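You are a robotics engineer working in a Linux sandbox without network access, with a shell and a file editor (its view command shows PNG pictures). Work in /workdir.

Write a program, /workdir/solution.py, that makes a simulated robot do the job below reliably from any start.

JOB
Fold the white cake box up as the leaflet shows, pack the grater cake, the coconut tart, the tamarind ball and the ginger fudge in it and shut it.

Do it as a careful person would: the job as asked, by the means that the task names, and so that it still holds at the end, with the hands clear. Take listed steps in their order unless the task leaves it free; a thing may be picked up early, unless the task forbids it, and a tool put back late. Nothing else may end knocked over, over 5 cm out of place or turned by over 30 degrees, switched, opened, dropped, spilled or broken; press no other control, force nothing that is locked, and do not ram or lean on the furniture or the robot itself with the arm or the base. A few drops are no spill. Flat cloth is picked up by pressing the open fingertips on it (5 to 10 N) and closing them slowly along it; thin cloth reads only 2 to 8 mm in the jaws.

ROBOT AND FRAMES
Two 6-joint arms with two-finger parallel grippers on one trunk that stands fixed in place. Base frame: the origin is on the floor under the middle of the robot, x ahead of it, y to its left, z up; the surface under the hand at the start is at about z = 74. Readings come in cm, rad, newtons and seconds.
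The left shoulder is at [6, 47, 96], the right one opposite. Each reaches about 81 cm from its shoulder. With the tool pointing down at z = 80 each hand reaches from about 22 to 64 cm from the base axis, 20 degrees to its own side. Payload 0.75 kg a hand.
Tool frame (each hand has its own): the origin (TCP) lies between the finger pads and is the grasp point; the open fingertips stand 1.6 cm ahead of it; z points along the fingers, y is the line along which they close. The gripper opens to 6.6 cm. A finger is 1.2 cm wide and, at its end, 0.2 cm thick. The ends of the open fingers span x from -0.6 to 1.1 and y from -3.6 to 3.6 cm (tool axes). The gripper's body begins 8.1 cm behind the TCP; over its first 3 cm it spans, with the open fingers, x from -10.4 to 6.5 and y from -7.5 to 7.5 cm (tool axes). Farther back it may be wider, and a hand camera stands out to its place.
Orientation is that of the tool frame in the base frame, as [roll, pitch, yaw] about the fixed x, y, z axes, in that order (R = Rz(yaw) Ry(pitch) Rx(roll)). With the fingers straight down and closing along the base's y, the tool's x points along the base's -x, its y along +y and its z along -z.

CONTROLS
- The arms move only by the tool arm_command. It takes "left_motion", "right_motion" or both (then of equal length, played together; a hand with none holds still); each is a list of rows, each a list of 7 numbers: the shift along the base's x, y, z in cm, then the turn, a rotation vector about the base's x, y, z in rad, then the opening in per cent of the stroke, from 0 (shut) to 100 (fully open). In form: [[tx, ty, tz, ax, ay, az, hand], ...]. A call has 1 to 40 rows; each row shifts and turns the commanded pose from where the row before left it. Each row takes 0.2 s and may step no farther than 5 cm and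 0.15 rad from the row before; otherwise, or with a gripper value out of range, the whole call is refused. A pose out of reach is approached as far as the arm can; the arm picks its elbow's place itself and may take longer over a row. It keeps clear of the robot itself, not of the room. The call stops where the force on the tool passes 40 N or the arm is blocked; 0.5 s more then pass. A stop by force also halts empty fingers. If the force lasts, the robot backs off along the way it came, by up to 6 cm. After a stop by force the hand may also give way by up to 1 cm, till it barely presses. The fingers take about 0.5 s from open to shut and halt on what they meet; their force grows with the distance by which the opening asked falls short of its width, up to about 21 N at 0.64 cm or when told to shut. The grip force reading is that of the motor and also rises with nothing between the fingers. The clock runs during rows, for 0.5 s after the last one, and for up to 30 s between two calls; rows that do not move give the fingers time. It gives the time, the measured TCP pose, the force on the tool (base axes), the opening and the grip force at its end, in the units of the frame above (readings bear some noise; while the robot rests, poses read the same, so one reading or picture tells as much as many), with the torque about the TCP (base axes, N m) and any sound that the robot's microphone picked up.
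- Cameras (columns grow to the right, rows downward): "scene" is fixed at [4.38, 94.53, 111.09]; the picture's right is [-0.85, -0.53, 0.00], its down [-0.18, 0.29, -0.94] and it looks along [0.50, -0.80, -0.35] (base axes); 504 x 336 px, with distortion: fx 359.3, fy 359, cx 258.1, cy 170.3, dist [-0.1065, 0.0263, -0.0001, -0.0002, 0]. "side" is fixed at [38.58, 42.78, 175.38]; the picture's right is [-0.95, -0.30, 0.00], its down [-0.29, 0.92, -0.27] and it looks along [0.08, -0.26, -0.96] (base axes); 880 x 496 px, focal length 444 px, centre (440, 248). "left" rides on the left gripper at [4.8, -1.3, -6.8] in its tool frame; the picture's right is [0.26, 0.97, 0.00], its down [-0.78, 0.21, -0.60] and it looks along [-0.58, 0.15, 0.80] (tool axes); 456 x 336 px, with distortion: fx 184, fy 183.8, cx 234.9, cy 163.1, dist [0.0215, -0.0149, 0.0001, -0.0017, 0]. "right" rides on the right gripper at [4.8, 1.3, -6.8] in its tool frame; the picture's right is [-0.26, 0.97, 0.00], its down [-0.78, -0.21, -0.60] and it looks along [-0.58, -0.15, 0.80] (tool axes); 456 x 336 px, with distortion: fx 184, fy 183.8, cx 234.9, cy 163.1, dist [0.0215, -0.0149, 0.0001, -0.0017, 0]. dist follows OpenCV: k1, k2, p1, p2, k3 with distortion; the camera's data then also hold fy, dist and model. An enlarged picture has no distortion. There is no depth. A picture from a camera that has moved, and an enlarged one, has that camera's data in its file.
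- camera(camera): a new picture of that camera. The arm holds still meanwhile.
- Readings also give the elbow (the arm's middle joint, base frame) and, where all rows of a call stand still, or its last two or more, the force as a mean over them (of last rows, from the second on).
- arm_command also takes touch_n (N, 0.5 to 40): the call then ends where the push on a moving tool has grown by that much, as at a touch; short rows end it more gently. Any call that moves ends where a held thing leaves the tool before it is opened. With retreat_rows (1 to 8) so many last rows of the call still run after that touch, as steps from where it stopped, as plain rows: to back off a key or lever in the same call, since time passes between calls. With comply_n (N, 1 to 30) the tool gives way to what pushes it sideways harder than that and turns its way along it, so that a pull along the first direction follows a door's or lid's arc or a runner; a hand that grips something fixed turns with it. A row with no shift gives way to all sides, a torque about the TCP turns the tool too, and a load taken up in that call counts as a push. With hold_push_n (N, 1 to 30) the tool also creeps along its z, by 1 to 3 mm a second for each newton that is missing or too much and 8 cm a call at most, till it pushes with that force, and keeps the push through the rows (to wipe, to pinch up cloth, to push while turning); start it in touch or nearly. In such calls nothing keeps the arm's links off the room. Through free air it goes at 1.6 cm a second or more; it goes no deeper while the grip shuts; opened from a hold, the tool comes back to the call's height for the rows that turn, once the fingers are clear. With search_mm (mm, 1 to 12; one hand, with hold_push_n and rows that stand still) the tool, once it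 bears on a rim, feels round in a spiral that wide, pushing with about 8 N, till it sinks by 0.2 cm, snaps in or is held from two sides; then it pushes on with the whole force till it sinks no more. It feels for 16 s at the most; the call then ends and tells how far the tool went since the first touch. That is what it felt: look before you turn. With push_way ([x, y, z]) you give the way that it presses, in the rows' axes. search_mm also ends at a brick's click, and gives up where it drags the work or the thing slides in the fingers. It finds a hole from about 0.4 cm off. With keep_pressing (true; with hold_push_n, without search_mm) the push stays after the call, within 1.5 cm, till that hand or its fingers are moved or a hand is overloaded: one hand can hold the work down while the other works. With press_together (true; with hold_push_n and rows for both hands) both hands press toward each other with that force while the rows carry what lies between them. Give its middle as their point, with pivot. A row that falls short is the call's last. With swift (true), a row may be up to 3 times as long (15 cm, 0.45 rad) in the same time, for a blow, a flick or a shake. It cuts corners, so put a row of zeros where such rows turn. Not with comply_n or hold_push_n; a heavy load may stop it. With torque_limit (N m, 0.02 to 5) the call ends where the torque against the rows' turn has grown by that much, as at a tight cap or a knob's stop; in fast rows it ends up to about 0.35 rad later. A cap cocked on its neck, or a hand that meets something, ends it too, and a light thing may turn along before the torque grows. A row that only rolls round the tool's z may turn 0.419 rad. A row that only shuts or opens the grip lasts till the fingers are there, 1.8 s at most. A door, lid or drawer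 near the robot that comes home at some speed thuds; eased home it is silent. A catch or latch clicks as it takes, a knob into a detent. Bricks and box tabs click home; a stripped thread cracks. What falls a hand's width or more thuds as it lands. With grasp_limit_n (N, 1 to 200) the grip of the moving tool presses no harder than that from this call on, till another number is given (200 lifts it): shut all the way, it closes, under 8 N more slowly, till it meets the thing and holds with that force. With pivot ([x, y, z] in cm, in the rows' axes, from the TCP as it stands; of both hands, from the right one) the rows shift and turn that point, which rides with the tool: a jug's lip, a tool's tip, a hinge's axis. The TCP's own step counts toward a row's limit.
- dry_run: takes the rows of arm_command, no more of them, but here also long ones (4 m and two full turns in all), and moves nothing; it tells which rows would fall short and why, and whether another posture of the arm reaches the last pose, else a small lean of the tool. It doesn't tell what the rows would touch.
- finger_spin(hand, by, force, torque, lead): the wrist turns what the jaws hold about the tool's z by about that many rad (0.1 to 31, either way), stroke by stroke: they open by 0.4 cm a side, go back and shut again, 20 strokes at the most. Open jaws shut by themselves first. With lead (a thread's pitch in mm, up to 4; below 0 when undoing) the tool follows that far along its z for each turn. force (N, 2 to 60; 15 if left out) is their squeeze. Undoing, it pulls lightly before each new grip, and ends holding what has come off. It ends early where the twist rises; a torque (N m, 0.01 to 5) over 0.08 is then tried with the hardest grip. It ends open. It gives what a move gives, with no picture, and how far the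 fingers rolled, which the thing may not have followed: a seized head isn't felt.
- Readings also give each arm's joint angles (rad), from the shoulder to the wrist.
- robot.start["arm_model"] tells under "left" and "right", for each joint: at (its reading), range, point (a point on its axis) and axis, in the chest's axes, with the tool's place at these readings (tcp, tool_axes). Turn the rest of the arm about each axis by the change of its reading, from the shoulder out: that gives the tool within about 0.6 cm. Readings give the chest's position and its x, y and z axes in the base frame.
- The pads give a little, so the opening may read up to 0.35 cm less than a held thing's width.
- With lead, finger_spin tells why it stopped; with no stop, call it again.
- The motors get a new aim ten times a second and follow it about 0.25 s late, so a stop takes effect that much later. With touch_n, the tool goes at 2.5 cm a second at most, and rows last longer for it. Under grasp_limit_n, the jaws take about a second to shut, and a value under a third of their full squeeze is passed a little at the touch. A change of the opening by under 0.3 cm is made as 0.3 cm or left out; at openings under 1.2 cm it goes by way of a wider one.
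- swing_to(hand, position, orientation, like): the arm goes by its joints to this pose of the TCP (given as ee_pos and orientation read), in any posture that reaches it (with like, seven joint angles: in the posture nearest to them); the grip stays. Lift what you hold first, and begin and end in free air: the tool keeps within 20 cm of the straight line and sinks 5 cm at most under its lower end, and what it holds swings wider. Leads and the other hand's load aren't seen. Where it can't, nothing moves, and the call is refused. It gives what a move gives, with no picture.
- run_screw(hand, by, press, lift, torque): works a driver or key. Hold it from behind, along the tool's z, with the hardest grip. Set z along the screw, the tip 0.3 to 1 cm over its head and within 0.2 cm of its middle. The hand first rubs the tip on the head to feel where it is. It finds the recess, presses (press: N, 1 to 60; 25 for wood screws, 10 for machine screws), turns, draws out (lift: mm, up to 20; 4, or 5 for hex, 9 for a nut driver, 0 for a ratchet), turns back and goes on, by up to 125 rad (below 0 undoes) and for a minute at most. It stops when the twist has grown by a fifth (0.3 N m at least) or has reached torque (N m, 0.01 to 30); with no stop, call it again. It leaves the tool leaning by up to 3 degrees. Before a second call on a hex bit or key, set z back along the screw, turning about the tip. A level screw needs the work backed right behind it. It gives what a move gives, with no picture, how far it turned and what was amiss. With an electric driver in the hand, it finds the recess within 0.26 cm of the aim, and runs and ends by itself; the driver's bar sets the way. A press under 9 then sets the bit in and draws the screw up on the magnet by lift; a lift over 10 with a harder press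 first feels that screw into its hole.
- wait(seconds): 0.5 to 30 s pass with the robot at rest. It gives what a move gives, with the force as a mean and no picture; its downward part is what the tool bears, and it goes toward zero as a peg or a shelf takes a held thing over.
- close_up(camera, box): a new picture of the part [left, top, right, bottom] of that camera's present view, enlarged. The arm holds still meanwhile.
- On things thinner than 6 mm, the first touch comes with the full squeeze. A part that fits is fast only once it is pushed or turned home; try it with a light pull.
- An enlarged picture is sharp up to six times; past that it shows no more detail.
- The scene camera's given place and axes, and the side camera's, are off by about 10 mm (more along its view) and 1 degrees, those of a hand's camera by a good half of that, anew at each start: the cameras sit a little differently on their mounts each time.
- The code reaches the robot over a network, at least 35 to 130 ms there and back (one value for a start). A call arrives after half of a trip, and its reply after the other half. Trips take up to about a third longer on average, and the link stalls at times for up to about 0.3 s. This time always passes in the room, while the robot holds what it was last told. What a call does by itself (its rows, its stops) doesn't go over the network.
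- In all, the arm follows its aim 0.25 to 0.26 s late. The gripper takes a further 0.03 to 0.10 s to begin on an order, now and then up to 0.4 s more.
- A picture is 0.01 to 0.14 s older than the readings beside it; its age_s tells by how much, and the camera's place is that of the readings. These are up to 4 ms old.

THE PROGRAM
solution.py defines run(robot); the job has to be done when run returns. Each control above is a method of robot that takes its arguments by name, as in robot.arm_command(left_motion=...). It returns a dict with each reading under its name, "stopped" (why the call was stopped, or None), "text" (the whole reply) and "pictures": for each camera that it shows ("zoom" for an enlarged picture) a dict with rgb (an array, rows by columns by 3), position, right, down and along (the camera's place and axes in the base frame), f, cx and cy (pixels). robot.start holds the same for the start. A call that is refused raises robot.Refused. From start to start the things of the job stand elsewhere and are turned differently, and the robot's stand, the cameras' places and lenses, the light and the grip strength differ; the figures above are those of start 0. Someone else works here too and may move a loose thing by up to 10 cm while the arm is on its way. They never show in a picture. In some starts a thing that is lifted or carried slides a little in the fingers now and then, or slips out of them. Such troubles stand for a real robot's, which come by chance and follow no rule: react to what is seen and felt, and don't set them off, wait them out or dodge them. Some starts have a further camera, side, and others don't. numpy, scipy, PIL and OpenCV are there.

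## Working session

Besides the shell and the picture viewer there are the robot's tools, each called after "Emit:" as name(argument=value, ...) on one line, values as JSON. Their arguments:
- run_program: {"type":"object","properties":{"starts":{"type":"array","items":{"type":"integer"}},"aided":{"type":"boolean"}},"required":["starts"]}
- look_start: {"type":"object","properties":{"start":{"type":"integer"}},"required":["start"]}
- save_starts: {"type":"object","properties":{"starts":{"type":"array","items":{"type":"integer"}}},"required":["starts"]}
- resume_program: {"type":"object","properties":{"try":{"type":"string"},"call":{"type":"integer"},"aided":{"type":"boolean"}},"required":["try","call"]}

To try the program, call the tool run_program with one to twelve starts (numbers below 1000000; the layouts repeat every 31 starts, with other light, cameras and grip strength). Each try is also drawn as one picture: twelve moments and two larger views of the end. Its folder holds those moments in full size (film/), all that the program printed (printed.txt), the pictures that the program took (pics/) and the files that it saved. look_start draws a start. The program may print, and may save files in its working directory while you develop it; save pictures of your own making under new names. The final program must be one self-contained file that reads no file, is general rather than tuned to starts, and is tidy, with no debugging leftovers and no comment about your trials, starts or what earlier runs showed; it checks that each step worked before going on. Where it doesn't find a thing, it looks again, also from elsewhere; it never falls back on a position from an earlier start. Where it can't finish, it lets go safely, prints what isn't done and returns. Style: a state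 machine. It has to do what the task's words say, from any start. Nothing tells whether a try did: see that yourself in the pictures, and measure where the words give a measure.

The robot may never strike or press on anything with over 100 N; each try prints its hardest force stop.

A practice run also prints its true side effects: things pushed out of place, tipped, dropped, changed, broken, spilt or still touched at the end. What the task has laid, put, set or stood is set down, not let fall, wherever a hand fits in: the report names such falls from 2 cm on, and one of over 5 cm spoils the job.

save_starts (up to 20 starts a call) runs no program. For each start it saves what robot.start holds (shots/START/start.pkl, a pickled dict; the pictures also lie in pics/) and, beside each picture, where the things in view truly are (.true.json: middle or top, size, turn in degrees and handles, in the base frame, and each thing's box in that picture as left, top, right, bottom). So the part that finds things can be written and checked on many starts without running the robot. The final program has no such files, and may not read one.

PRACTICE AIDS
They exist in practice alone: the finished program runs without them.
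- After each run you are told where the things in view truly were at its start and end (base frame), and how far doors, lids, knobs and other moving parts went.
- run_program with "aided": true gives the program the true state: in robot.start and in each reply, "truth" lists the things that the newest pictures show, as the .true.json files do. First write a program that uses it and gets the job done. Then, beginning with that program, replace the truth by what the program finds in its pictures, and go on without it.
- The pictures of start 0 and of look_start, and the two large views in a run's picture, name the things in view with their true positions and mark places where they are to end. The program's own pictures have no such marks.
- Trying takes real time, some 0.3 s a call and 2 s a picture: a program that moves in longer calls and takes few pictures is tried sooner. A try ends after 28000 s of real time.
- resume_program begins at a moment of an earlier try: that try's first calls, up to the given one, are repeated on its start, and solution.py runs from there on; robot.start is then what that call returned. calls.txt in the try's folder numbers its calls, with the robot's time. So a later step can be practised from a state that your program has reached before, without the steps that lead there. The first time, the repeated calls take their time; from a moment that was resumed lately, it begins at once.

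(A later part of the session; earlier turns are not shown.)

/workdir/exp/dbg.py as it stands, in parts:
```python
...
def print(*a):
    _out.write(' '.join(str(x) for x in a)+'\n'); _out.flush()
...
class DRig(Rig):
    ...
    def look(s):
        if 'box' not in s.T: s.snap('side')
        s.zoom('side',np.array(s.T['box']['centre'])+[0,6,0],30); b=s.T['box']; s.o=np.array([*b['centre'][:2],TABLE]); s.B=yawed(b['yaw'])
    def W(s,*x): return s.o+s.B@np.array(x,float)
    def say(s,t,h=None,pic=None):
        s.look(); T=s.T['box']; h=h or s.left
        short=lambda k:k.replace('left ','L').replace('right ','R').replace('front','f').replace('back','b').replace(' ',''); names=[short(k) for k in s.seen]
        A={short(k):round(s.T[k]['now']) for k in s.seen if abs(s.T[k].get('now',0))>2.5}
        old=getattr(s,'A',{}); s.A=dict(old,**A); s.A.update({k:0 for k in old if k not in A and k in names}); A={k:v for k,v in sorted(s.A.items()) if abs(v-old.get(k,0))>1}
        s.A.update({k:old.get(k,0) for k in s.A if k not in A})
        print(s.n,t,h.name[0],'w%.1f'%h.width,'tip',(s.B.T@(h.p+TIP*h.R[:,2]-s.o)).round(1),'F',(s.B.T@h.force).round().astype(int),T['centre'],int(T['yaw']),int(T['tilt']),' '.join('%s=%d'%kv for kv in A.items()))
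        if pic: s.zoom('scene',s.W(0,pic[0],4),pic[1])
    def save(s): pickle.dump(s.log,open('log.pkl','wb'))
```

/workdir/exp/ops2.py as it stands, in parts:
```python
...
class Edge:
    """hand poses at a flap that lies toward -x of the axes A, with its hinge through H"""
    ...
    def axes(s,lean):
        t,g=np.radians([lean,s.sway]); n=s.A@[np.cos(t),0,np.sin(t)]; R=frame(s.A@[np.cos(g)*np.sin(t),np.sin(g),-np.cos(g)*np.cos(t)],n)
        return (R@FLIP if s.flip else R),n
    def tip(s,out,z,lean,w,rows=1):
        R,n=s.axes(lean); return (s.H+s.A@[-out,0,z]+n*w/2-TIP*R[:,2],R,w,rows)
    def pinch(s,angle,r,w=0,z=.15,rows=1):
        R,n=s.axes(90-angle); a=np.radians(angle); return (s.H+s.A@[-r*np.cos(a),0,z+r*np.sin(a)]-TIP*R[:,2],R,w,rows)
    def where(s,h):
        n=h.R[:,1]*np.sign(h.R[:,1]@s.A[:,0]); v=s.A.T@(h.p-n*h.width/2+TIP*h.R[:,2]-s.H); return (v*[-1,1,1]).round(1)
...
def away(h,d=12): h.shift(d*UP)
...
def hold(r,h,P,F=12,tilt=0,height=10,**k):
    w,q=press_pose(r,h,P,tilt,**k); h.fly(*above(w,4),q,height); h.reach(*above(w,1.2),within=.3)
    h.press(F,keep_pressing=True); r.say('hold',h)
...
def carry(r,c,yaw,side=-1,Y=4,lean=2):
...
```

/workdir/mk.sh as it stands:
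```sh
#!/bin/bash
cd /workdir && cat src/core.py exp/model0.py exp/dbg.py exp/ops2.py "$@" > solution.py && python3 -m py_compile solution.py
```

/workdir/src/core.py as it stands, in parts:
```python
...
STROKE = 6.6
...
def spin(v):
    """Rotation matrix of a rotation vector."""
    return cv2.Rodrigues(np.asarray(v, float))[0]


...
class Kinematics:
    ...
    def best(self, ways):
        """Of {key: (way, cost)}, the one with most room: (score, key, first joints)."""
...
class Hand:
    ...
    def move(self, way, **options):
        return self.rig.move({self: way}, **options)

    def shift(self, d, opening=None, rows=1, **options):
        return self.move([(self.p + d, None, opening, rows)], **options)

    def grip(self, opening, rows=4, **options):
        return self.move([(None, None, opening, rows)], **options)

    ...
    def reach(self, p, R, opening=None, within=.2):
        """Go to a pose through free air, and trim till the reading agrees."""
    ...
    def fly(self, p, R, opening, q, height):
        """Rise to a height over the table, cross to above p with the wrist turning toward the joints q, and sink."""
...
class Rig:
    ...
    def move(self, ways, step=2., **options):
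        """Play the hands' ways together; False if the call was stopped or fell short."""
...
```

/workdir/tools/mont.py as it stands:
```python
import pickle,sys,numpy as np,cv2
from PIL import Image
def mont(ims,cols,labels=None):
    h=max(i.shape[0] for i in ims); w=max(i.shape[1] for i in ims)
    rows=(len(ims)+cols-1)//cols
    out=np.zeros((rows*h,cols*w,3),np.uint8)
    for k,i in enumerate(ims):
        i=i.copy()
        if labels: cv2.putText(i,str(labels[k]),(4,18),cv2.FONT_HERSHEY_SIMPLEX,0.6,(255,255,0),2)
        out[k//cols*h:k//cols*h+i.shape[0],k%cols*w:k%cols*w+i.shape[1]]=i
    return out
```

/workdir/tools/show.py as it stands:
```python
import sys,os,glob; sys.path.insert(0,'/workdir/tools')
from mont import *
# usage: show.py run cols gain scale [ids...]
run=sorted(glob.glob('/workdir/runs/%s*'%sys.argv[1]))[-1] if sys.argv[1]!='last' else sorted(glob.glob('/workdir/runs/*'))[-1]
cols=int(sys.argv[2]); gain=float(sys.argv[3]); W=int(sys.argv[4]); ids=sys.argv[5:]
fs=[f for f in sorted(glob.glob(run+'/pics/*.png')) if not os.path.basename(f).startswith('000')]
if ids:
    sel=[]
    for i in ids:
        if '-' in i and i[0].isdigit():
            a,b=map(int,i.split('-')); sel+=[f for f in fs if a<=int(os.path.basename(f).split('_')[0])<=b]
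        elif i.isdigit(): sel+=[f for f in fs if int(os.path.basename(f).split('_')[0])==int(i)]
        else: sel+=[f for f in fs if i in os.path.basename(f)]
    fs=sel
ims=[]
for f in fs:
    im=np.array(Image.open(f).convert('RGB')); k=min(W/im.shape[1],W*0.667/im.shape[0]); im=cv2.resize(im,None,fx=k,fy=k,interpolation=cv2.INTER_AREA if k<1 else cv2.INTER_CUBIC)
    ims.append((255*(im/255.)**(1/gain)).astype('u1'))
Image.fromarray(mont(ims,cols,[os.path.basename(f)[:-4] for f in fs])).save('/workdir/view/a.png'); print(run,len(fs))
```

```bash
cd /workdir; cat exp/ops2.py; for f in e44 e46 e54 e55 e56; do echo "#### $f"; cat exp/$f.py; done
```

```text
DOWN=[0,0,-1]
class Edge:
    """hand poses at a flap that lies toward -x of the axes A, with its hinge through H"""
    def __init__(s,H,A,sway=0,flip=False): s.H,s.A,s.sway,s.flip=H,A,sway,flip
    def axes(s,lean):
        t,g=np.radians([lean,s.sway]); n=s.A@[np.cos(t),0,np.sin(t)]; R=frame(s.A@[np.cos(g)*np.sin(t),np.sin(g),-np.cos(g)*np.cos(t)],n)
        return (R@FLIP if s.flip else R),n
    def tip(s,out,z,lean,w,rows=1):
        R,n=s.axes(lean); return (s.H+s.A@[-out,0,z]+n*w/2-TIP*R[:,2],R,w,rows)
    def pinch(s,angle,r,w=0,z=.15,rows=1):
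        R,n=s.axes(90-angle); a=np.radians(angle); return (s.H+s.A@[-r*np.cos(a),0,z+r*np.sin(a)]-TIP*R[:,2],R,w,rows)
    def where(s,h):
        n=h.R[:,1]*np.sign(h.R[:,1]@s.A[:,0]); v=s.A.T@(h.p-n*h.width/2+TIP*h.R[:,2]-s.H); return (v*[-1,1,1]).round(1)
def choose(h,H,A,way,sways=(0,-10,10,-20,20,-30,30)):
    E={(g,f):Edge(H,A,g,f) for g in sways for f in (False,True)}
    sc,k,q=h.kin.best({k:(way(e),abs(k[0])*.003) for k,e in E.items()})
    print('   plan',h.name,k,round(sc,2),q.round(1)); return E[k],q
def above(w,d): return (w[0]+d*UP,)+tuple(w[1:3])
def byaw(r): return np.degrees(np.arctan2(r.B[1,0],r.B[0,0]))
def tipz(h): return h.tip[2]-TABLE
def away(h,d=12): h.shift(d*UP)
def press_pose(r,h,P,tilt=0,az=None,rolls=(0,90,180,270)):
    d=P-h.kin.shoulder; az=np.degrees(np.arctan2(d[1],d[0])) if az is None else az; ways={}
    for t in (tilt,tilt+5,tilt+10,tilt+15,tilt+20):
        for roll in rolls:
            R=yawed(az)@spin([0,-np.radians(t),0])@yawed(roll)@np.diag([-1.,1,-1]); ways[t,roll]=([(P-TIP*R[:,2],R,0)],t*.002+np.linalg.norm(rotvec(R@h.R.T))*.02)
    sc,k,q=h.kin.best(ways); print('   press',k,round(sc,2)); return ways[k][0][0],q
def hold(r,h,P,F=12,tilt=0,height=10,**k):
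    w,q=press_pose(r,h,P,tilt,**k); h.fly(*above(w,4),q,height); h.reach(*above(w,1.2),within=.3)
    h.press(F,keep_pressing=True); r.say('hold',h)
def drag(r,X,Y,d):
    h=r.left; w,q=press_pose(r,h,r.W(X,Y,.3)); h.fly(*above(w,3),q,8); h.reach(*above(w,1),within=.4)
    h.press(5,6); goal=h.p[:2]+d
    for j in range(3):
        d=goal-h.p[:2]
        if np.linalg.norm(d)>.4: h.shift(np.r_[d,0],rows=int(np.linalg.norm(d)/1.2)+2,hold_push_n=5,push_way=DOWN)
    h.shift(6*UP); r.say('drag')
def place(r,c,yaw,pts=((0,-16.5),(0,31.8)),tol=(.8,3)):
    A=yawed(yaw)
    for k in range(6):
        r.look(); err=[(np.r_[c,74]+A@[*p,0]-r.W(*p,0))[:2] for p in pts]
        w=[np.linalg.norm(err[0])/tol[0],abs(err[1]@A[:2,0])/tol[1]]; i=int(np.argmax(w))
        if w[i]<1: break
        drag(r,*pts[i],err[i])
def park(r):
    h=r.right; R=np.diag([-1.,1,-1]); p=np.array([32,-15,95.]); h.fly(p,R,STROKE,h.kin.postures(p,R,np.array([0,0,0,0,1,0.]))[0],12)
def lift_lid(r,X=0,top=58,over=1.5,lean=20,N=4):
    h=r.left; r.look(); L=20.24
    e,q=choose(h,r.W(X,13.59,0),r.B@yawed(270),lambda e:[e.tip(L+1,0,lean,STROKE),e.tip(L*.57,L*.82,lean,STROKE)],sways=(0,))
    h.fly(*e.tip(L+1,4,lean,STROKE)[:3],q,10); h.reach(*e.tip(L+.8,.8,lean,STROKE)[:3]); h.press(1,4)
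    h.shift(e.A@[.8+over,0,0],rows=12,hold_push_n=1,push_way=DOWN); print('   edge',e.where(h),h.force)
    a=0
    for t in (4,9,16,25,35,47,top):
        d=e.A@[np.cos(np.radians(a))-np.cos(np.radians(t)),0,np.sin(np.radians(t))-np.sin(np.radians(a))]*L
        u=e.A@[np.cos(np.radians(a+t)/2),0,-np.sin(np.radians(a+t)/2)]
        h.shift(d,rows=5,hold_push_n=N,push_way=[float(x) for x in u]); a=t
    r.say('%d %s'%(t,e.where(h))); h.shift(e.A@[-6,0,-4],rows=5); h.shift(e.A@[-4,0,0],rows=2); r.say('off')
def grab_front(r,he,lean=40,X=0):
    h=r.right; r.look(); z=max(.9,he-2.6); out=4.97-(he-z)*np.tan(np.radians(lean))+.3
    way=lambda e:[e.tip(out+3,z,lean,STROKE),e.tip(out,z,lean,STROKE),e.tip(out-.4,z+1,lean,0,8),e.tip(out,z+7,lean,0)]
    e,q=choose(h,r.W(X,-13.9,0),r.B@yawed(90),way); w=way(e)
    h.fly(*above(w[0],2),q,10); h.reach(*w[0][:3],within=.3); h.reach(*w[1][:3],within=.3); r.say('under %s'%e.where(h),h)
    h.move([w[2]]); r.say('shut %s'%e.where(h),h)
def raise_to(r,z):
    h=r.right; d=z-tipz(h); h.shift(d*UP,rows=int(abs(d))+2); r.say('ramp',h)
def catch(r,d,H,Yf,L,he,lean=25,D=3,top=140,drop=False,dwell=10,sways=(0,-10,10,-20,20,-30,30),z0=.15,push=3,wait=0,flat=()):
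    h=r.left; r.look(); A=r.B@yawed(d); t=np.radians(lean); gap=.6; P=r.o+A@[-H,Yf,0]
    u,z=L-D*np.sin(t)+gap*np.cos(t),max(.6,he-D*np.cos(t)-gap*np.sin(t)); rr=L-D; a0=90-lean
    def way(g,g1,f):
        e=Edge(P,A,g,f); w=[e.tip(u+5*np.sin(t)+.7,z+5*np.cos(t),lean,STROKE),e.tip(u+.7,z,lean,STROKE),e.tip(u,z,lean,STROKE),e.pinch(a0,rr,z=z0+.2,rows=12)]
        return w+[Edge(P,A,np.interp(a,(a0,105),(g,g1)),f).pinch(a,rr,z=z0+.2) for a in np.linspace(a0,top,13)[1:]]
    sc,k,q=h.kin.best({(g,g1,f):(way(g,g1,f),abs(g)*.002+abs(g-g1)*.003) for g in sways for g1 in {g,0} for f in (0,1)}); print('   plan',k,round(sc,2),q.round(1)); w=way(*k); e=Edge(P,A)
    h.fly(*w[0][:3],q,12); h.move([w[1],w[2]]); h.reach(*w[2][:3],within=.2); r.say('ready %s'%e.where(h))
    w=w[3:]; ways={h:w[:1]}
    if drop: g=r.right; ways[g]=[(g.p-(tipz(g)-2)*UP,None,None,12)]
    r.move(ways); r.say('shut %s'%e.where(h))
    h.move(w[1:]+[(None,None,None,dwell)],hold_push_n=push,push_way=DOWN); r.say('rolled %s'%e.where(h))
    for _ in range(wait): r.call('wait',seconds=30)
    if flat:
        e=Edge(P,A,k[1],k[2]); o,z,_=e.where(h)[[0,2,1]]
        h.move([e.tip(o,z,90-top+d,3*np.sin(np.radians(d))+.8*min(1,d/15),2) for d in (12,24,36,top-90)]+[e.tip(o,z,0,4.5,2)]); r.say('fork %s'%e.where(h),pic=(0,14))
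        for F in flat: h.press(F,10); r.say('flat %d %s'%(F,e.where(h)),pic=(0,14))
        h.move([e.tip(o-.3,2.2,0,4.5,4),e.tip(0,3,0,4.5,4),e.tip(2,3,0,4.5,3),e.tip(2,8,0,4.5,3)]); r.say('free'); return
    h.move(w[-2:5:-1]); h.grip(3.5,3); h.shift(-6*h.R[:,2],rows=3); r.say('free')
def ear(r,side,end,a0=0,rr=3,top=144,cycles=0,low=70,wait=0):
    h=r.left; r.look(); H=r.W(side*8.15,end*8.33,.15); d0=r.B@[0,end,0]
    def way(lean,g0,g1,f):
        t=np.radians(lean); u=r.B@[side*np.sin(t),0,np.cos(t)]
        def pose(a,s,w,rows=1):
            g=np.radians(np.interp(a,(20,90),(g0,g1))); d=spin(u*np.radians(a)*side*end)@d0; R=frame(-u*np.cos(g)+d*np.sin(g),np.cross(u,d)); R=R@FLIP if f else R
            return (H+u*s+d*rr-TIP*R[:,2],R,w,rows)
        arc=lambda a,b:[pose(x,2.2,0) for x in np.linspace(a,b,int(abs(a-b)/12)+2)[1:]]
        return [pose(a0-4,8,4.5),pose(a0-4,2.2,4.5),pose(a0,2.2,0,6)]+arc(a0,top)+(arc(top,low)+arc(low,top))*cycles,arc(top,100)
    sc,k,q=h.kin.best({(l,*g,f):(way(l,*g,f)[0][:16],abs(g[0])*.002+abs(g[1]-g[0])*.002+0) for l in (3,) for g in ((0,0),(15,15),(-15,-15),(15,-15),(-15,15),(15,0),(-15,0)) for f in (0,1)}); print('   plan ear',k,round(sc,2),q.round(1)); w,back=way(*k)
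    h.fly(*w[0][:3],q,12); h.reach(*w[1][:3],within=.25)
    w=w[2:]; h.move(w+[(None,None,None,10)]); r.say('rolled')
    if wait: r.call('wait',seconds=wait)
    h.move(back); h.grip(3.5,3); h.shift(6*UP,rows=3); r.say('free')
def let_go(h,back=4,up=10):
    h.grip(4,3); h.shift(-back*h.R[:,2],rows=3); h.shift(up*UP)
def carry(r,c,yaw,side=-1,Y=4,lean=2):
    h=r.left; r.look(); t=np.radians(lean)
    def pose(o,B,s,w,f,rows=1):
        u=B@[side*np.sin(t),0,np.cos(t)]; R=frame(-u,B@[np.cos(t),0,-side*np.sin(t)]); R=R@FLIP if f else R
        return (o+B@[side*8.15,Y,.15]+u*s-TIP*R[:,2],R,w,rows)
    way=lambda f:[pose(r.o,r.B,8,4.5,f),pose(r.o,r.B,2,4.5,f),pose(r.o,r.B,2,0,f,6),pose(np.r_[c,TABLE],yawed(yaw),2,0,f,10)]
    sc,k,q=h.kin.best({f:(way(f),0) for f in (0,1)}); print('   carry',k,round(sc,2)); w=way(k)
    h.fly(*w[0][:3],q,12); h.reach(*w[1][:3],within=.3); h.move(w[2:]); h.reach(*w[3][:3],within=.3)
    h.grip(3,3); h.shift(-7*h.R[:,2]); r.say('carried')
def chain(phi,D,s,d1=15):
    """(Y,z) of a point s along the inner wall's outer face"""
    p=np.array([-8.65,.15])
    for a,l in ((phi,4.91),(phi+d1,.68),(phi+D,s)):
        a=np.radians(a); p=p+l*np.array([-np.cos(a),np.sin(a)])
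    return p+.15*np.array([-np.sin(a),-np.cos(a)])
def upper(e,Yz,lean,w,rows=1):
    R,n=e.axes(lean); return (e.H+e.A@[Yz[0],0,Yz[1]]-n*w/2-TIP*R[:,2],R,w,rows)
def where_up(e,h):
    n=h.R[:,1]*np.sign(h.R[:,1]@e.A[:,0]); return (e.A.T@(h.p+n*h.width/2+TIP*h.R[:,2]-e.H)).round(1)
def lower(e,Yz,lean,w,rows=1):
    R,n=e.axes(lean); return (e.H+e.A@[Yz[0],0,Yz[1]]+n*w/2-TIP*R[:,2],R,w,rows)
def polar(a,r): return np.array([-8.65-r*np.cos(np.radians(a)),.15+r*np.sin(np.radians(a))])
def both(e,h):
    n=h.R[:,1]*np.sign(h.R[:,1]@e.A[:,0]); return 'A%s B%s'%tuple((e.A.T@(h.p+k*n*h.width/2+TIP*h.R[:,2]-e.H))[::2].round(1) for k in (-1,1))
def middle(e,Yz,lean,w,rows=1):
    R,n=e.axes(lean); return (e.H+e.A@[Yz[0],0,Yz[1]]-TIP*R[:,2],R,w,rows)
def flatten(r,d,H,Yf,L,a0=74,end=156,over=1.3,F=0,wait=0,sways=(0,-10,10,-20,20),z0=.15):
    h=r.left; r.look(); A=r.B@yawed(d); P=r.o+A@[-H,Yf,0]
    def way(g,f):
        e=Edge(P,A,g,f)
        def at(a,w=3.2,rows=1,out=0,up=0):
            lean=np.interp(a,(75,100,120,150),(-10,-22,-22,-4)); t=np.radians(min(a,90-lean)); a=np.radians(a); 
            if a>t: u,z=(L-over)*np.cos(a)+.15*np.sin(a),(L-over)*np.sin(a)-.15*np.cos(a)
            else: u,z=L*np.cos(a)+.15-over*np.sin(np.radians(lean)),L*np.sin(a)-over*np.cos(np.radians(lean))
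            return e.tip(u+out,z+z0+up-.15,lean,w,rows)
        return [at(a0,4,out=1.2,up=4),at(a0,4,out=1.2)]+[at(a) for a in np.linspace(a0,end,14)]+[at(end,rows=8)]+[at(a,up=.3) for a in (150,130,110,90)]+[at(80,4,out=1,up=.5),at(80,4,out=1,up=4)]
    sc,k,q=h.kin.best({(g,f):(way(g,f),abs(g)*.002) for g in sways for f in (0,1)}); print('   plan',k,round(sc,2),q.round(1)); w=way(*k); e=Edge(P,A)
    h.fly(*w[0][:3],q,12); h.reach(*w[1][:3],within=.25)
    h.move(w[2:16])
    if F: h.press(F,8,keep_pressing=True)
    if wait: r.call('wait',seconds=wait)
    r.say('flat %s'%e.where(h))
    h.move(w[17:]); r.say('free')
def link(phi,theta,s,h1=None):
    """(Y,z) on the mid-plane of the inner wall, s from H2"""
    h1=min(theta-phi,90) if h1 is None else h1; p=np.array([-8.65,.15])
    for a,l in ((phi,4.91),(phi+h1,.68),(theta,s)):
        a=np.radians(a); p=p+l*np.array([-np.cos(a),np.sin(a)])
    return p
def lift_front(r):
    h=r.right; f=np.array([np.sin(np.radians(42)),-np.cos(np.radians(42))]); W=6.5
    def way(e):
        off=np.array([.55 if e.flip else .9,.3]); L=lambda p,lean=42,rows=2:lower(e,np.array(p)+off,lean,W,rows)
        w=[L((-20.5,3)),L((-20.5,.5))]
        w+=[L(polar(a+5,10.15)+.9*f) for a in (4,10,20,30,42)]
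        w+=[L(polar(a+3,rr),l) for a,rr,l in ((55,9,42),(70,8.4,42),(85,7.8,42),(95,7.5,42))]
        return w
    e,q=choose(h,r.W(0,0,0),r.B@yawed(90),way); w=way(e)
    h.fly(*w[0][:3],q,10); h.reach(*w[1][:3],within=.3); h.press(1,5)
    h.shift(e.A@[2.4,0,0],rows=10,hold_push_n=1,push_way=DOWN)
    h.move(w[2:]+[(None,None,None,8)]); r.say('lifted %s'%both(e,h),h)
    h.shift(e.A@[-9,0,-1],rows=6); h.shift(e.A@[-4,0,5]); r.say('off',h)
#### e44
def run(robot):
    r=DRig(robot); r.look(); r.right.opening=0; r.say('start',r.right)
    ear(r,-1,1); ear(r,1,1); away(r.left,4)
    let_go(r.right); r.say('let go')
    carry(r,(39,20),-12); away(r.left,6)
    r.left.move([(r.W(0,12,18),None,None)],step=4)
    hold(r,r.right,r.W(-4.5,-12.5,.3),F=8,tilt=30,az=byaw(r)+75,rolls=(0,180)); ear(r,1,-1,a0=-8)
    away(r.left,6); r.left.move([(r.W(0,12,18),None,None)],step=4); away(r.right,5)
    hold(r,r.right,r.W(5,-12.5,.3),F=8,tilt=30,az=byaw(r)+100,rolls=(0,180)); ear(r,-1,-1,a0=-8)
    away(r.left,4); away(r.right,8)
    hold(r,r.left,r.W(0,4.5,.3),F=10,tilt=10); r.say('done',pic=(0,18))
    r.save()
#### e46
def run(robot):
    r=DRig(robot); r.look(); r.right.opening=0; r.left.opening=0
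    r.left.press(12,4,keep_pressing=True)
    lift_front(r); away(r.left,12); park(r); r.say('free',pic=(-8,12))
    h=r.left; T=r.T; phi=T['front wall']['now']; h1=T['wall top']['now']; th=phi+h1+T['inner wall']['now']; s=2.8
    def way(e):
        t0=max(th,68); c=link(phi,th,s,h1); d=np.array([-np.cos(np.radians(t0)),np.sin(np.radians(t0))])
        w=[middle(e,c+4*d,90-t0,5),middle(e,c,90-t0,5),middle(e,c,90-t0,0,8)]
        w+=[middle(e,link(a,b,s),90-b,0,2) for a,b in ((60,78),(75,90),(86,100),(88,115),(88,128),(88,140))]
        return w
    e,q=choose(h,r.W(0,0,0),r.B@yawed(90),way); w=way(e)
    h.fly(*w[0][:3],q,16); h.reach(*w[1][:3],within=.3); h.move([w[2]]); r.say('pinched %s'%both(e,h))
    h.move(w[3:6]); r.say('up %s'%both(e,h))
    h.move(w[6:],hold_push_n=3,push_way=DOWN); r.say('rolled %s'%both(e,h),pic=(-8,12))
    print(e.sway,e.flip)
    r.save()
#### e54
def run(robot):
    r=DRig(robot); r.look(); h=r.left; h.opening=0; X=(r.B.T@(h.tip-r.o))[0]
    e=Edge(r.W(X,0,0),r.B@yawed(90)); s=2.8; d=lambda a:np.array([-np.cos(np.radians(a)),np.sin(np.radians(a))])
    H=(e.A.T@(h.tip-e.H))[::2]-s*d(142)
    F1=lambda th,lean,w,rows=2:lower(e,H+s*d(th)+[0,.6*min(1,(lean+50)/50)],lean,w,rows)
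    h.move([F1(147,-45,1.2,3),F1(157,-30,3,3),F1(168,-10,4.2,3),F1(180,14,4.2,3),F1(180,14,0,6),F1(180,0,0,3)]); r.say('F1 %s'%both(e,h),pic=(-8,10))
    Y=where_up(e,h)[0]; F2=lambda dy,z,lean,w,rows=2:upper(e,(Y+dy,z),lean,w,rows)
    h.move([F2(0,5.2,-32,0,5),F2(0,5.2,-32,5.5,12),F2(0,5,-15,5.5,3),F2(-.1,4.7,0,5.5,3),F2(-.1,4.7,0,3.4,6)]); r.say('F2 %s'%both(e,h),pic=(-8,10))
    Y=e.where(h)[0]*-1; F1=lambda z,w,lean=0,rows=3:lower(e,(Y,z),lean,w,rows)
    h.move([F1(3.9,2.9),F1(3.3,2.4),F1(2.8,1.8)]); r.say('V %s'%both(e,h),pic=(-8,10))
    h.move([F1(2.5,1.2),F1(2.3,0,0,6)]); r.say('squeezed %s'%both(e,h),pic=(-8,10))
    for lean in (8,16):
        Q=e.where(h)[::2]*[-1,1]; h.move([lower(e,Q,lean,0,6)],hold_push_n=15,push_way=DOWN); r.say('lean %s'%both(e,h),pic=(-8,10))
    r.save()
#### e55
def run(robot):
    r=DRig(robot); r.look(); h=r.left; h.opening=1.8; X=(r.B.T@(h.tip-r.o))[0]
    e=Edge(r.W(X,0,0),r.B@yawed(90)); r.say('start %s'%both(e,h))
    Y=e.where(h)[0]*-1; F1=lambda z,w,lean=0,rows=3:lower(e,(Y,z),lean,w,rows)
    h.move([F1(2.6,2.4),F1(1.3,2.4,0,6)]); r.say('low %s'%both(e,h),pic=(-8,10))
    h.move([F1(1.3,0,0,10)]); h.grip(0,4); r.say('squeezed %s'%both(e,h),pic=(-8,10))
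    for lean in (10,-10):
        Q=e.where(h)[::2]*[-1,1]; h.move([lower(e,Q,lean,0,6)]); r.say('lean %s'%both(e,h),pic=(-8,10))
    h.grip(4,4); r.say('open',pic=(-8,10))
    r.save()
#### e56
def run(robot):
    r=DRig(robot); r.look(); h=r.left; h.opening=4; h.shift(-8*h.R[:,2])
    carry(r,(39.5,17),-16,Y=0); away(h,4); r.say('start')
    he=lambda Y:(Y-13.59)*np.sin(np.radians(r.T['lid']['now']))+.15
    catch(r,180,7.66,-24.5,4.1,he(24.5),D=2.3); away(h,5); r.say('')
    catch(r,0,7.66,24.5,4.1,he(24.5),D=2.3); away(h,5); r.say('')
    catch(r,270,29.86,0,3.97,he(33.8),D=2.2); away(h,5); r.say('')
    flatten(r,270,29.86,0,3.97,a0=72,end=172,F=10,over=1.)
    r.say('end',pic=(20,18))
    r.save()
```

```bash
cd /workdir; ls runs | tail -5; ls runs/083_start0 runs/083_start0/pics | head -40; cat tools/pics.py; cat tools/out.sh; ls view pics | head -60; cat runs/083_start0/out.txt
```

```text
079_start0
080_start0
081_start0
082_start0
083_start0
runs/083_start0:
calls.txt
film
film.png
log.pkl
out.txt
pics
printed.txt
solution.py

runs/083_start0/pics:
346_zoom.json
346_zoom.png
347_side.json
347_side.png
348_zoom.json
348_zoom.png
350_zoom.json
350_zoom.png
356_zoom.json
356_zoom.png
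359_zoom.json
359_zoom.png
360_zoom.json
360_zoom.png
363_zoom.json
363_zoom.png
365_zoom.json
365_zoom.png
367_zoom.json
367_zoom.png
371_zoom.json
371_zoom.png
373_zoom.json
373_zoom.png
374_zoom.json
374_zoom.png
377_zoom.json
377_zoom.png
379_zoom.json
import sys,glob,json,os,subprocess
# shows the scene close-ups and hand pictures of the last run
run=sorted(glob.glob('/workdir/runs/*'))[-1]; ids=[]
for f in sorted(glob.glob(run+'/pics/*.png')):
    b=os.path.basename(f); n=b.split('_')[0]
    if n=='000' or 'side' in b or 'scene' in b: continue
    if 'zoom' in b:
        j=json.load(open(f[:-4]+'.json'))
        if j['position'][2]>150: continue
    ids.append(str(int(n)))
a=sys.argv[1:]+['4','1.4','320'][len(sys.argv)-1:]
if len(a)>3: ids=ids[int(a[3]):(int(a[4]) if len(a)>4 else None)]
subprocess.run(['python3','/workdir/tools/show.py','last',*a[:3],*ids])
#!/bin/bash
cat $(ls -d /workdir/runs/* | tail -${1:-1} | head -1)/out.txt
pics:

view:
a.png
b.png
m_left.png
m_right.png
m_scene.png
m_side.png
   carry 0 0.25
10 carried l w3.0 tip [-8.1  0.1  8.7] F [-2  2 -7] [39.6, 17.6, 74.2] -11 0 Lbear=77 Lside=90 Rbear=78 Rside=90 fwall=90 innerwall=99 lid=12 walltop=80
12 start l w3.0 tip [-8.1  0.1 12.7] F [-1  0 -6] [39.6, 17.6, 74.2] -11 0 
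   plan (-20, -20, 1) 0.11 [ 0.3  1.1  0.7 -0.3  1.8 -1.6]
16 ready [3.7 0.1 0.7] l w6.6 tip [ 8.4 24.4  2.1] F [21 -2 -6] [39.6, 17.6, 74.2] -11 0 
18 shut [ 1.1 -0.1  1.7] l w0.8 tip [ 9.8 24.7  1.8] F [ 1 -1  4] [38.6, 17.5, 74.5] -10 0 Rlidwing=42 bwall=-3 lid=3
20 rolled [-0.9  0.1  1.9] l w0.3 tip [ 6.1 22.9  1.8] F [ 1 -1  7] [43.9, 17.6, 74.5] -2 0 Rlidwing=137
24 free l w3.5 tip [ 7.2 21.8  6. ] F [10 -3 -5] [43.7, 16.6, 74.2] 4 0 Rlidwing=76 bwall=0 lid=8
26  l w3.5 tip [ 7.4 21.7 11. ] F [-2  2 -7] [43.7, 16.6, 74.2] 4 0 
   plan (20, 20, 0) 0.14 [ 0.7  0.1  2.6 -1.   0.7  0.1]
30 ready [ 3.7 -0.   0.5] l w6.6 tip [-8.4 24.5  1.9] F [-6  2  6] [43.7, 16.6, 74.2] 4 0 
32 shut [ 1.1 -0.   1.7] l w0.9 tip [-10.   24.4   1.9] F [-1  1  0] [44.5, 16.4, 74.4] 2 1 Llidwing=28 bwall=-3 lid=0
  ! 33 stopped in row 7 (left hand): the held thing left the tool; the commanded pose is now the measured one
34 rolled [0.1 0.2 1.3] l w0.0 tip [-11.   25.1   1.3] F [ 9 -3 -5] [47.0, 16.4, 74.2] 4 0 Llidwing=12 bwall=0
38 free l w3.5 tip [-9.3 22.7  7.8] F [-1  1 -7] [47.0, 16.5, 74.2] 4 1 lid=6
40  l w3.5 tip [-9.2 22.6 12.8] F [-2  2 -6] [47.0, 16.5, 74.2] 4 1 
   plan (0, 0, 1) 0.25 [-0.3  0.4  1.9  0.5  1.  -0.6]
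47 ready [3.5 0.1 0.6] l w6.6 tip [ 0.1 30.6  2. ] F [ 2  0 -6] [47.0, 16.3, 74.2] 4 0 
49 shut [1.3 0.2 1.9] l w0.8 tip [-0.3 32.3  2.1] F [-3 -2  0] [47.6, 15.0, 74.2] 4 0 lidflap=29
51 rolled [-1.1  0.2  2.3] l w0.2 tip [ 1.1 27.3  2.2] F [-11   6   9] [46.9, 17.9, 74.5] 6 1 lid=3 lidflap=140
55 free l w3.4 tip [ 0.2 28.4  7.4] F [-2  1 -7] [47.6, 16.3, 74.2] 6 0 lid=6 lidflap=76
57  l w3.4 tip [ 0.4 28.3 12.5] F [-2  0 -6] [47.6, 16.3, 74.2] 6 0 
   plan (0, 0) 0.25 [ 0.1  0.4  1.9 -0.2  0.9 -2.8]
63 flat [-3.   0.3  0.4] l w3.1 tip [ 0.4 28.8  0.3] F [-12   4  12] [48.4, 12.8, 74.3] 7 0 Lfear=90 lid=0 lidflap=80
65 free l w3.9 tip [-0.2 31.5  6. ] F [-2  0 -6] [48.4, 14.8, 74.2] 7 0 lid=8 lidflap=75
66 end l w3.9 tip [-0.2 31.5  6. ] F [-2  0 -6] [48.4, 14.8, 74.2] 7 0 
```

View /workdir/start0/pics/000_scene.png

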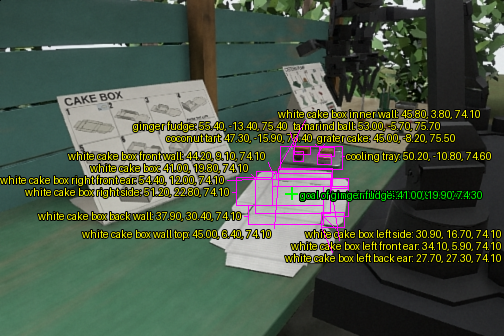

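View /workdir/runs/083_start0/film.png

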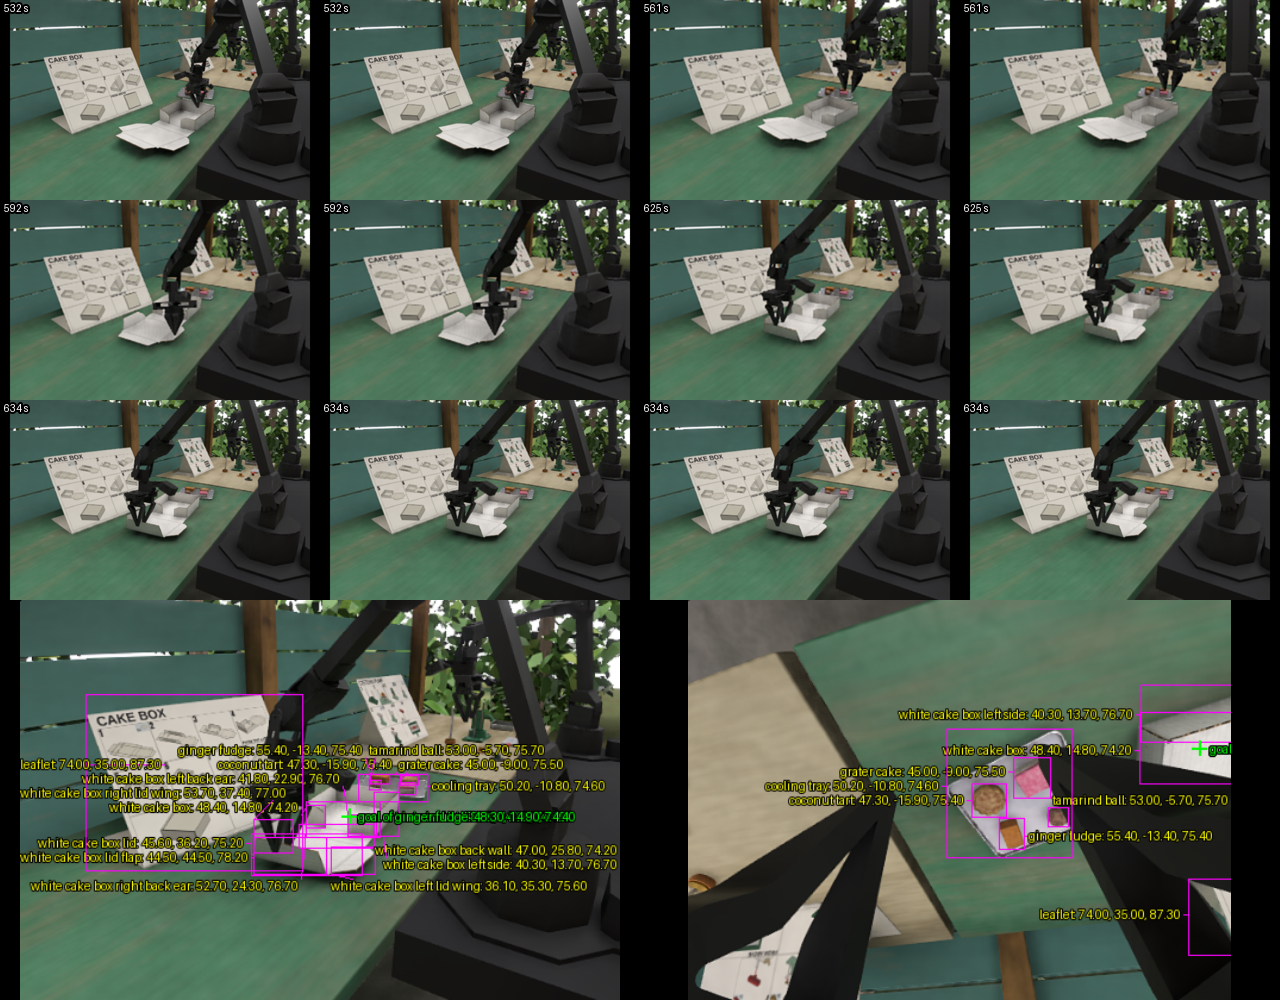

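```bash
cd /workdir; ls runs | head -12; ls runs/00[1-4]*/pics | head -30; ls shots/0 shots/0/pics; cat tools/show.py; cat runs/083_start0/printed.txt | tail -30
```

```text
003_start3
004_start14
005_start3
006_start0
007_start0
008_start0
009_start0
010_start0
011_start0
012_start0
013_start0
014_start0
runs/003_start3/pics:
000_left.json
000_left.png
000_right.json
000_right.png
000_scene.json
000_scene.png
000_side.json
000_side.png
001_zoom.json
001_zoom.png
002_zoom.json
002_zoom.png
003_zoom.json
003_zoom.png
004_zoom.json
004_zoom.png
005_zoom.json
005_zoom.png
006_zoom.json
006_zoom.png
007_zoom.json
007_zoom.png
008_zoom.json
008_zoom.png
009_zoom.json
009_zoom.png
010_zoom.json
010_zoom.png
011_zoom.json
shots/0:
pics
start.pkl

shots/0/pics:
000_left.json
000_left.png
000_left.true.json
000_right.json
000_right.png
000_right.true.json
000_scene.json
000_scene.png
000_scene.true.json
000_side.json
000_side.png
000_side.true.json
import sys,os,glob; sys.path.insert(0,'/workdir/tools')
from mont import *
# usage: show.py run cols gain scale [ids...]
run=sorted(glob.glob('/workdir/runs/%s*'%sys.argv[1]))[-1] if sys.argv[1]!='last' else sorted(glob.glob('/workdir/runs/*'))[-1]
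cols=int(sys.argv[2]); gain=float(sys.argv[3]); W=int(sys.argv[4]); ids=sys.argv[5:]
fs=[f for f in sorted(glob.glob(run+'/pics/*.png')) if not os.path.basename(f).startswith('000')]
if ids:
    sel=[]
    for i in ids:
        if '-' in i and i[0].isdigit():
            a,b=map(int,i.split('-')); sel+=[f for f in fs if a<=int(os.path.basename(f).split('_')[0])<=b]
        elif i.isdigit(): sel+=[f for f in fs if int(os.path.basename(f).split('_')[0])==int(i)]
        else: sel+=[f for f in fs if i in os.path.basename(f)]
    fs=sel
ims=[]
for f in fs:
    im=np.array(Image.open(f).convert('RGB')); k=min(W/im.shape[1],W*0.667/im.shape[0]); im=cv2.resize(im,None,fx=k,fy=k,interpolation=cv2.INTER_AREA if k<1 else cv2.INTER_CUBIC)
    ims.append((255*(im/255.)**(1/gain)).astype('u1'))
Image.fromarray(mont(ims,cols,[os.path.basename(f)[:-4] for f in fs])).save('/workdir/view/a.png'); print(run,len(fs))
```

```bash
cd /workdir; python3 - <<'E'
import json,glob
S=set()
for i in range(31):
    for c in ('side','scene'):
        try: T=json.load(open(f'shots/{i}/pics/000_{c}.true.json'))
        except: continue
        T=T if isinstance(T,list) else T.get('things',T)
        for t in T:
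            if t['name'] in('white cake box','white cake box lid','cooling tray','grater cake','coconut tart','tamarind ball','ginger fudge'): S.add((t['name'],tuple(t['size'])))
for s in sorted(S): print(s)
print([t for t in T if 'lid' in t['name']][:2])
E
cat > src/box.py <<'E'


# ---------------------------------------------------------------- the box

CARD = .3


def mirrored(half):
    return half + [(-x, y) for x, y in half[::-1]]


def blank():
    """The flat blank, cm: name -> (parent, point on the crease, way out from it, outline). Y runs toward the lid."""
    panels = {
        'base': (None, (0, 0), (0, 1), mirrored([(8.15, -8.65), (8.15, 8.65)])),
        'front wall': ('base', (0, -8.65), (0, -1), mirrored([(8.25, -13.56), (8.25, -8.65)])),
        'wall top': ('front wall', (0, -13.56), (0, -1), mirrored([(7.85, -14.24), (7.85, -13.56)])),
        'inner wall': ('wall top', (0, -14.24), (0, -1), mirrored([(7.55, -18.87), (7.55, -14.24)])),
        'back wall': ('base', (0, 8.65), (0, 1), mirrored([(8.12, 8.65), (8.12, 13.59)])),
        'lid': ('back wall', (0, 13.59), (0, 1), mirrored([(7.72, 13.59), (7.72, 29.86)])),
        'lid flap': ('lid', (0, 29.86), (0, 1), mirrored([(7.25, 29.86), (6.05, 33.83)]))}
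    for side, s in (('left ', -1), ('right ', 1)):
        for name, parent, crease, out, outline in (
                ('side', 'base', (8.15, 0), (1, 0), [(8.15, -8.35), (13.05, -8.35), (13.05, 8.35), (8.15, 8.35)]),
                ('front ear', side + 'side', (8.15, -8.33), (0, -1),
                 [(8.44, -14.27), (11.8, -14.27), (12.8, -12.3), (12.8, -8.33), (8.44, -8.33)]),
                ('back ear', side + 'side', (8.15, 8.33), (0, 1),
                 [(8.44, 8.33), (12.8, 8.33), (12.8, 11.94), (11.8, 13.92), (8.44, 13.92)]),
                ('lid wing', 'lid', (7.66, 0), (1, 0), [(7.66, 14.2), (9.3, 14.85), (10.15, 15.8), (10.9, 17.1),
                                                        (11.76, 18.66), (11.76, 27.5), (7.66, 29.05)])):
            panels[side + name] = (parent, (s * crease[0], crease[1]), (s * out[0], out[1]),
                                   [(s * x, y) for x, y in outline[::s]])
    return panels


PANELS = blank()


class Box:
    """Where the box stands (middle of the base's underside, axes) and how far each crease is folded, in degrees."""

    def __init__(self, origin, axes, folds=()):
        self.origin, self.axes = np.array(origin, float), axes
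        self.folds = {**dict.fromkeys(PANELS, 0.), **dict(folds)}

    yaw = property(lambda self: np.degrees(np.arctan2(self.axes[1, 0], self.axes[0, 0])))

    def folded(self, **folds):
        return Box(self.origin, self.axes, {**self.folds, **{k.replace('_', ' '): v for k, v in folds.items()}})

    def placement(self, name):
        """Turn and shift that take a panel from the flat blank to where it is."""
        parent, crease, out, _ = PANELS[name]
        if parent is None:
            return self.axes, self.origin
        R, t = self.placement(parent)
        turn, crease = spin(np.radians(self.folds[name]) * np.array([out[1], -out[0], 0.])), np.r_[crease, CARD / 2]
        return R @ turn, t + R @ (crease - turn @ crease)

    def at(self, x, y, z=0., on='base'):
        R, t = self.placement(on)
        return t + R @ [x, y, z]

    def crease(self, name, along=0.):
        """A point under a crease, and axes in which the unfolded panel lies toward -x."""
        parent, (x, y), (u, v), _ = PANELS[name]
        R, t = self.placement(parent)
        return t + R @ [x + along * abs(v), y + along * abs(u), 0], R @ np.array([[-u, v, 0], [-v, -u, 0], [0, 0, 1.]])
E
cat mk.sh; sed -i 's#src/core.py#src/core.py src/box.py#' mk.sh
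cat >> exp/ops2.py <<'E'
def tbox(r):
    r.look(); return Box(r.o,r.B,{k:r.T[k]['now'] for k in PANELS if k in r.T and 'now' in r.T[k]})
def catch2(r,name,along,L,lean=25,D=2.6,top=140,sways=(0,-10,10,-20,20,-30,30),lift=0,cycles=0):
    h=r.left; b=tbox(r); P,A=b.crease(name,along); t=np.radians(lean); gap=.6; a=np.radians(b.folds[name])
    he=L*np.sin(a)+.15; u,z=L*np.cos(a)-D*np.sin(t)+gap*np.cos(t),he-D*np.cos(t)-gap*np.sin(t); rr=L-D; a0=90-lean
    def way(g,g1,f):
        e=Edge(P,A,g,f); w=[e.tip(u+5*np.sin(t)+.7,z+5*np.cos(t),lean,STROKE),e.tip(u+.7,z,lean,STROKE),e.tip(u,z,lean,STROKE),e.pinch(a0,rr,rows=12)]
        return w+[Edge(P,A,np.interp(a,(a0,105),(g,g1)),f).pinch(a,rr) for a in np.linspace(a0,top,13)[1:]]
    sc,k,q=h.kin.best({(g,g1,f):(way(g,g1,f),abs(g)*.002+abs(g-g1)*.003) for g in sways for g1 in {g,0} for f in (0,1)}); print('   plan',k,round(sc,2),q.round(1)); w=way(*k); e=Edge(P,A)
    h.fly(*w[0][:3],q,14); h.move([w[1],w[2]]); h.reach(*w[2][:3],within=.2); r.say('ready %s'%e.where(h))
    w=w[3:]; h.move(w[:1]); r.say('shut %s'%e.where(h))
    h.move(w[1:]+[(None,None,None,5)]); r.say('rolled %s'%e.where(h))
    h.move(w[-2:2:-1])
    if lift:
        H=b.at(0,13.59,.15,'back wall'); ax=b.axes[:,0]; p,R=w[3][:2]
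        arc=[(H+spin(ax*np.radians(x))@(p-H),spin(ax*np.radians(x))@R,0,2) for x in np.linspace(0,lift,6)[1:]]
        h.move(arc); r.say('lifted'); h.move(arc[3:0:-1])
    h.grip(3.5,3); h.shift(-6*h.R[:,2],rows=3); r.say('free')
E
cat > exp/e57.py <<'E'
def run(robot):
    r=DRig(robot); r.look(); h=r.left; h.opening=4; h.shift(-8*h.R[:,2])
    carry(r,(37,11),-16,Y=0); away(h,8); h.move([(r.W(0,26,18),None,None)],step=4)
    hold(r,r.right,r.W(0,0,.3),F=10,tilt=20,height=14)
    catch2(r,'lid flap',0,3.97,lift=32); away(h,5); r.say('',pic=(15,20))
    catch2(r,'right lid wing',23,4.1); away(h,5); r.say('')
    catch2(r,'left lid wing',23,4.1); away(h,5); r.say('',pic=(15,20))
    r.save()
E
./mk.sh exp/e57.py
```

```text
#!/bin/bash
cd /workdir && cat src/core.py exp/model0.py exp/dbg.py exp/ops2.py "$@" > solution.py && python3 -m py_compile solution.pyTraceback (most recent call last):
  File "<stdin>", line 9, in <module>
KeyError: 'size'
```

Emit:
resume_program(try="082_start0", call=298, aided=true)

```text
start 0: the program ran to its end; ended at 634 s after 65 calls; force stops 2, the hardest at 48 N; side effects: sweet box front is still touched; picture: runs/084_start0/film.png
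truly, at the start (base frame, cm): white cake box middle [41.0, 19.8, 74.1], turned 17.0 degrees; grater cake middle [45.0, -8.2, 75.5], turned -69.0 degrees; white cake box inside top [41.0, 19.9, 74.3], turned 17.0 degrees; coconut tart middle [47.3, -15.9, 75.4], turned -73.0 degrees; tamarind ball middle [53.0, -5.7, 75.7], turned -73.0 degrees; ginger fudge middle [55.4, -13.4, 75.4], turned 7.0 degrees; white cake box left side middle [30.9, 16.7, 74.1], turned to 0.0 degrees (shut 90.0, open 0.0); white cake box left front ear middle [34.1, 5.9, 74.1], turned to -0.0 degrees (shut 90.0, open 0.0); white cake box front wall middle [44.2, 9.1, 74.1], turned to -0.0 degrees (shut 90.0, open 0.0); white cake box wall top middle [45.0, 6.4, 74.1], turned to -0.0 degrees (shut 90.0, open 0.0); white cake box left back ear middle [27.7, 27.3, 74.1], turned to 0.0 degrees (shut 90.0, open 0.0); cooling tray middle [50.2, -10.8, 74.6], turned -73.0 degrees; white cake box inner wall middle [45.8, 3.8, 74.1], turned to 0.0 degrees (shut 90.0, open 0.0); white cake box back wall middle [37.9, 30.4, 74.1], turned to -0.0 degrees (shut 90.0, open 0.0); white cake box right side middle [51.2, 22.8, 74.1], turned to 0.0 degrees (shut 90.0, open 0.0); white cake box right front ear middle [54.4, 12.0, 74.1], turned to -0.0 degrees (shut 90.0, open 0.0)
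truly, at the end (base frame, cm): white cake box middle [37.9, 12.6, 74.2], turned -11.0 degrees; grater cake middle [45.0, -9.0, 75.5], turned -70.0 degrees; white cake box inside top [37.9, 12.7, 74.3], turned -11.0 degrees; coconut tart middle [47.3, -15.9, 75.4], turned -73.0 degrees; tamarind ball middle [53.0, -5.7, 75.7], turned -73.0 degrees; ginger fudge middle [55.4, -13.4, 75.4], turned 7.0 degrees; white cake box inner wall middle [36.4, 4.7, 76.7], turned to 98.3 degrees (shut 90.0, open 0.0); white cake box front wall middle [36.2, 4.0, 76.6], turned to 89.5 degrees (shut 90.0, open 0.0); white cake box right side middle [45.9, 11.0, 76.6], turned to 89.7 degrees (shut 90.0, open 0.0); white cake box wall top middle [36.3, 4.4, 79.1], turned to 80.7 degrees (shut 90.0, open 0.0); white cake box left side middle [29.9, 14.1, 76.6], turned to 89.5 degrees (shut 90.0, open 0.0); white cake box right back ear middle [45.0, 20.2, 76.6], turned to 78.3 degrees (shut 90.0, open 0.0); white cake box left back ear middle [34.3, 22.4, 76.6], turned to 76.4 degrees (shut 90.0, open 0.0); white cake box back wall middle [40.1, 23.5, 74.2], turned to -0.1 degrees (shut 90.0, open 0.0); white cake box left lid wing middle [33.8, 35.5, 77.0], turned to 67.2 degrees (shut 90.0, open 0.0); white cake box lid flap middle [43.8, 42.4, 78.3], turned to 60.5 degrees (shut 90.0, open 0.0)
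truly, parts that move: white cake box left side turns from 90 (shut) to 0 (open) degrees: 0 at the start, 0 to 89.6 on the way, 89.5 at the end; white cake box left front ear turns from 90 (shut) to 0 (open) degrees: -0 at the start, -0 to 90 on the way, 89.6 at the end; white cake box front wall turns from 90 (shut) to 0 (open) degrees: -0 at the start, -0 to 90.5 on the way, 89.5 at the end; white cake box wall top turns from 90 (shut) to 0 (open) degrees: -0 at the start, -0 to 80.7 on the way, 80.7 at the end; white cake box left back ear turns from 90 (shut) to 0 (open) degrees: 0 at the start, 0 to 76.6 on the way, 76.4 at the end; white cake box inner wall turns from 90 (shut) to 0 (open) degrees: 0 at the start, 0 to 99 on the way, 98.3 at the end; white cake box back wall turns from 90 (shut) to 0 (open) degrees: -0 at the start, -0.1 to -0 on the way, -0.1 at the end; white cake box right side turns from 90 (shut) to 0 (open) degrees: 0 at the start, 0 to 89.7 on the way, 89.7 at the end
```

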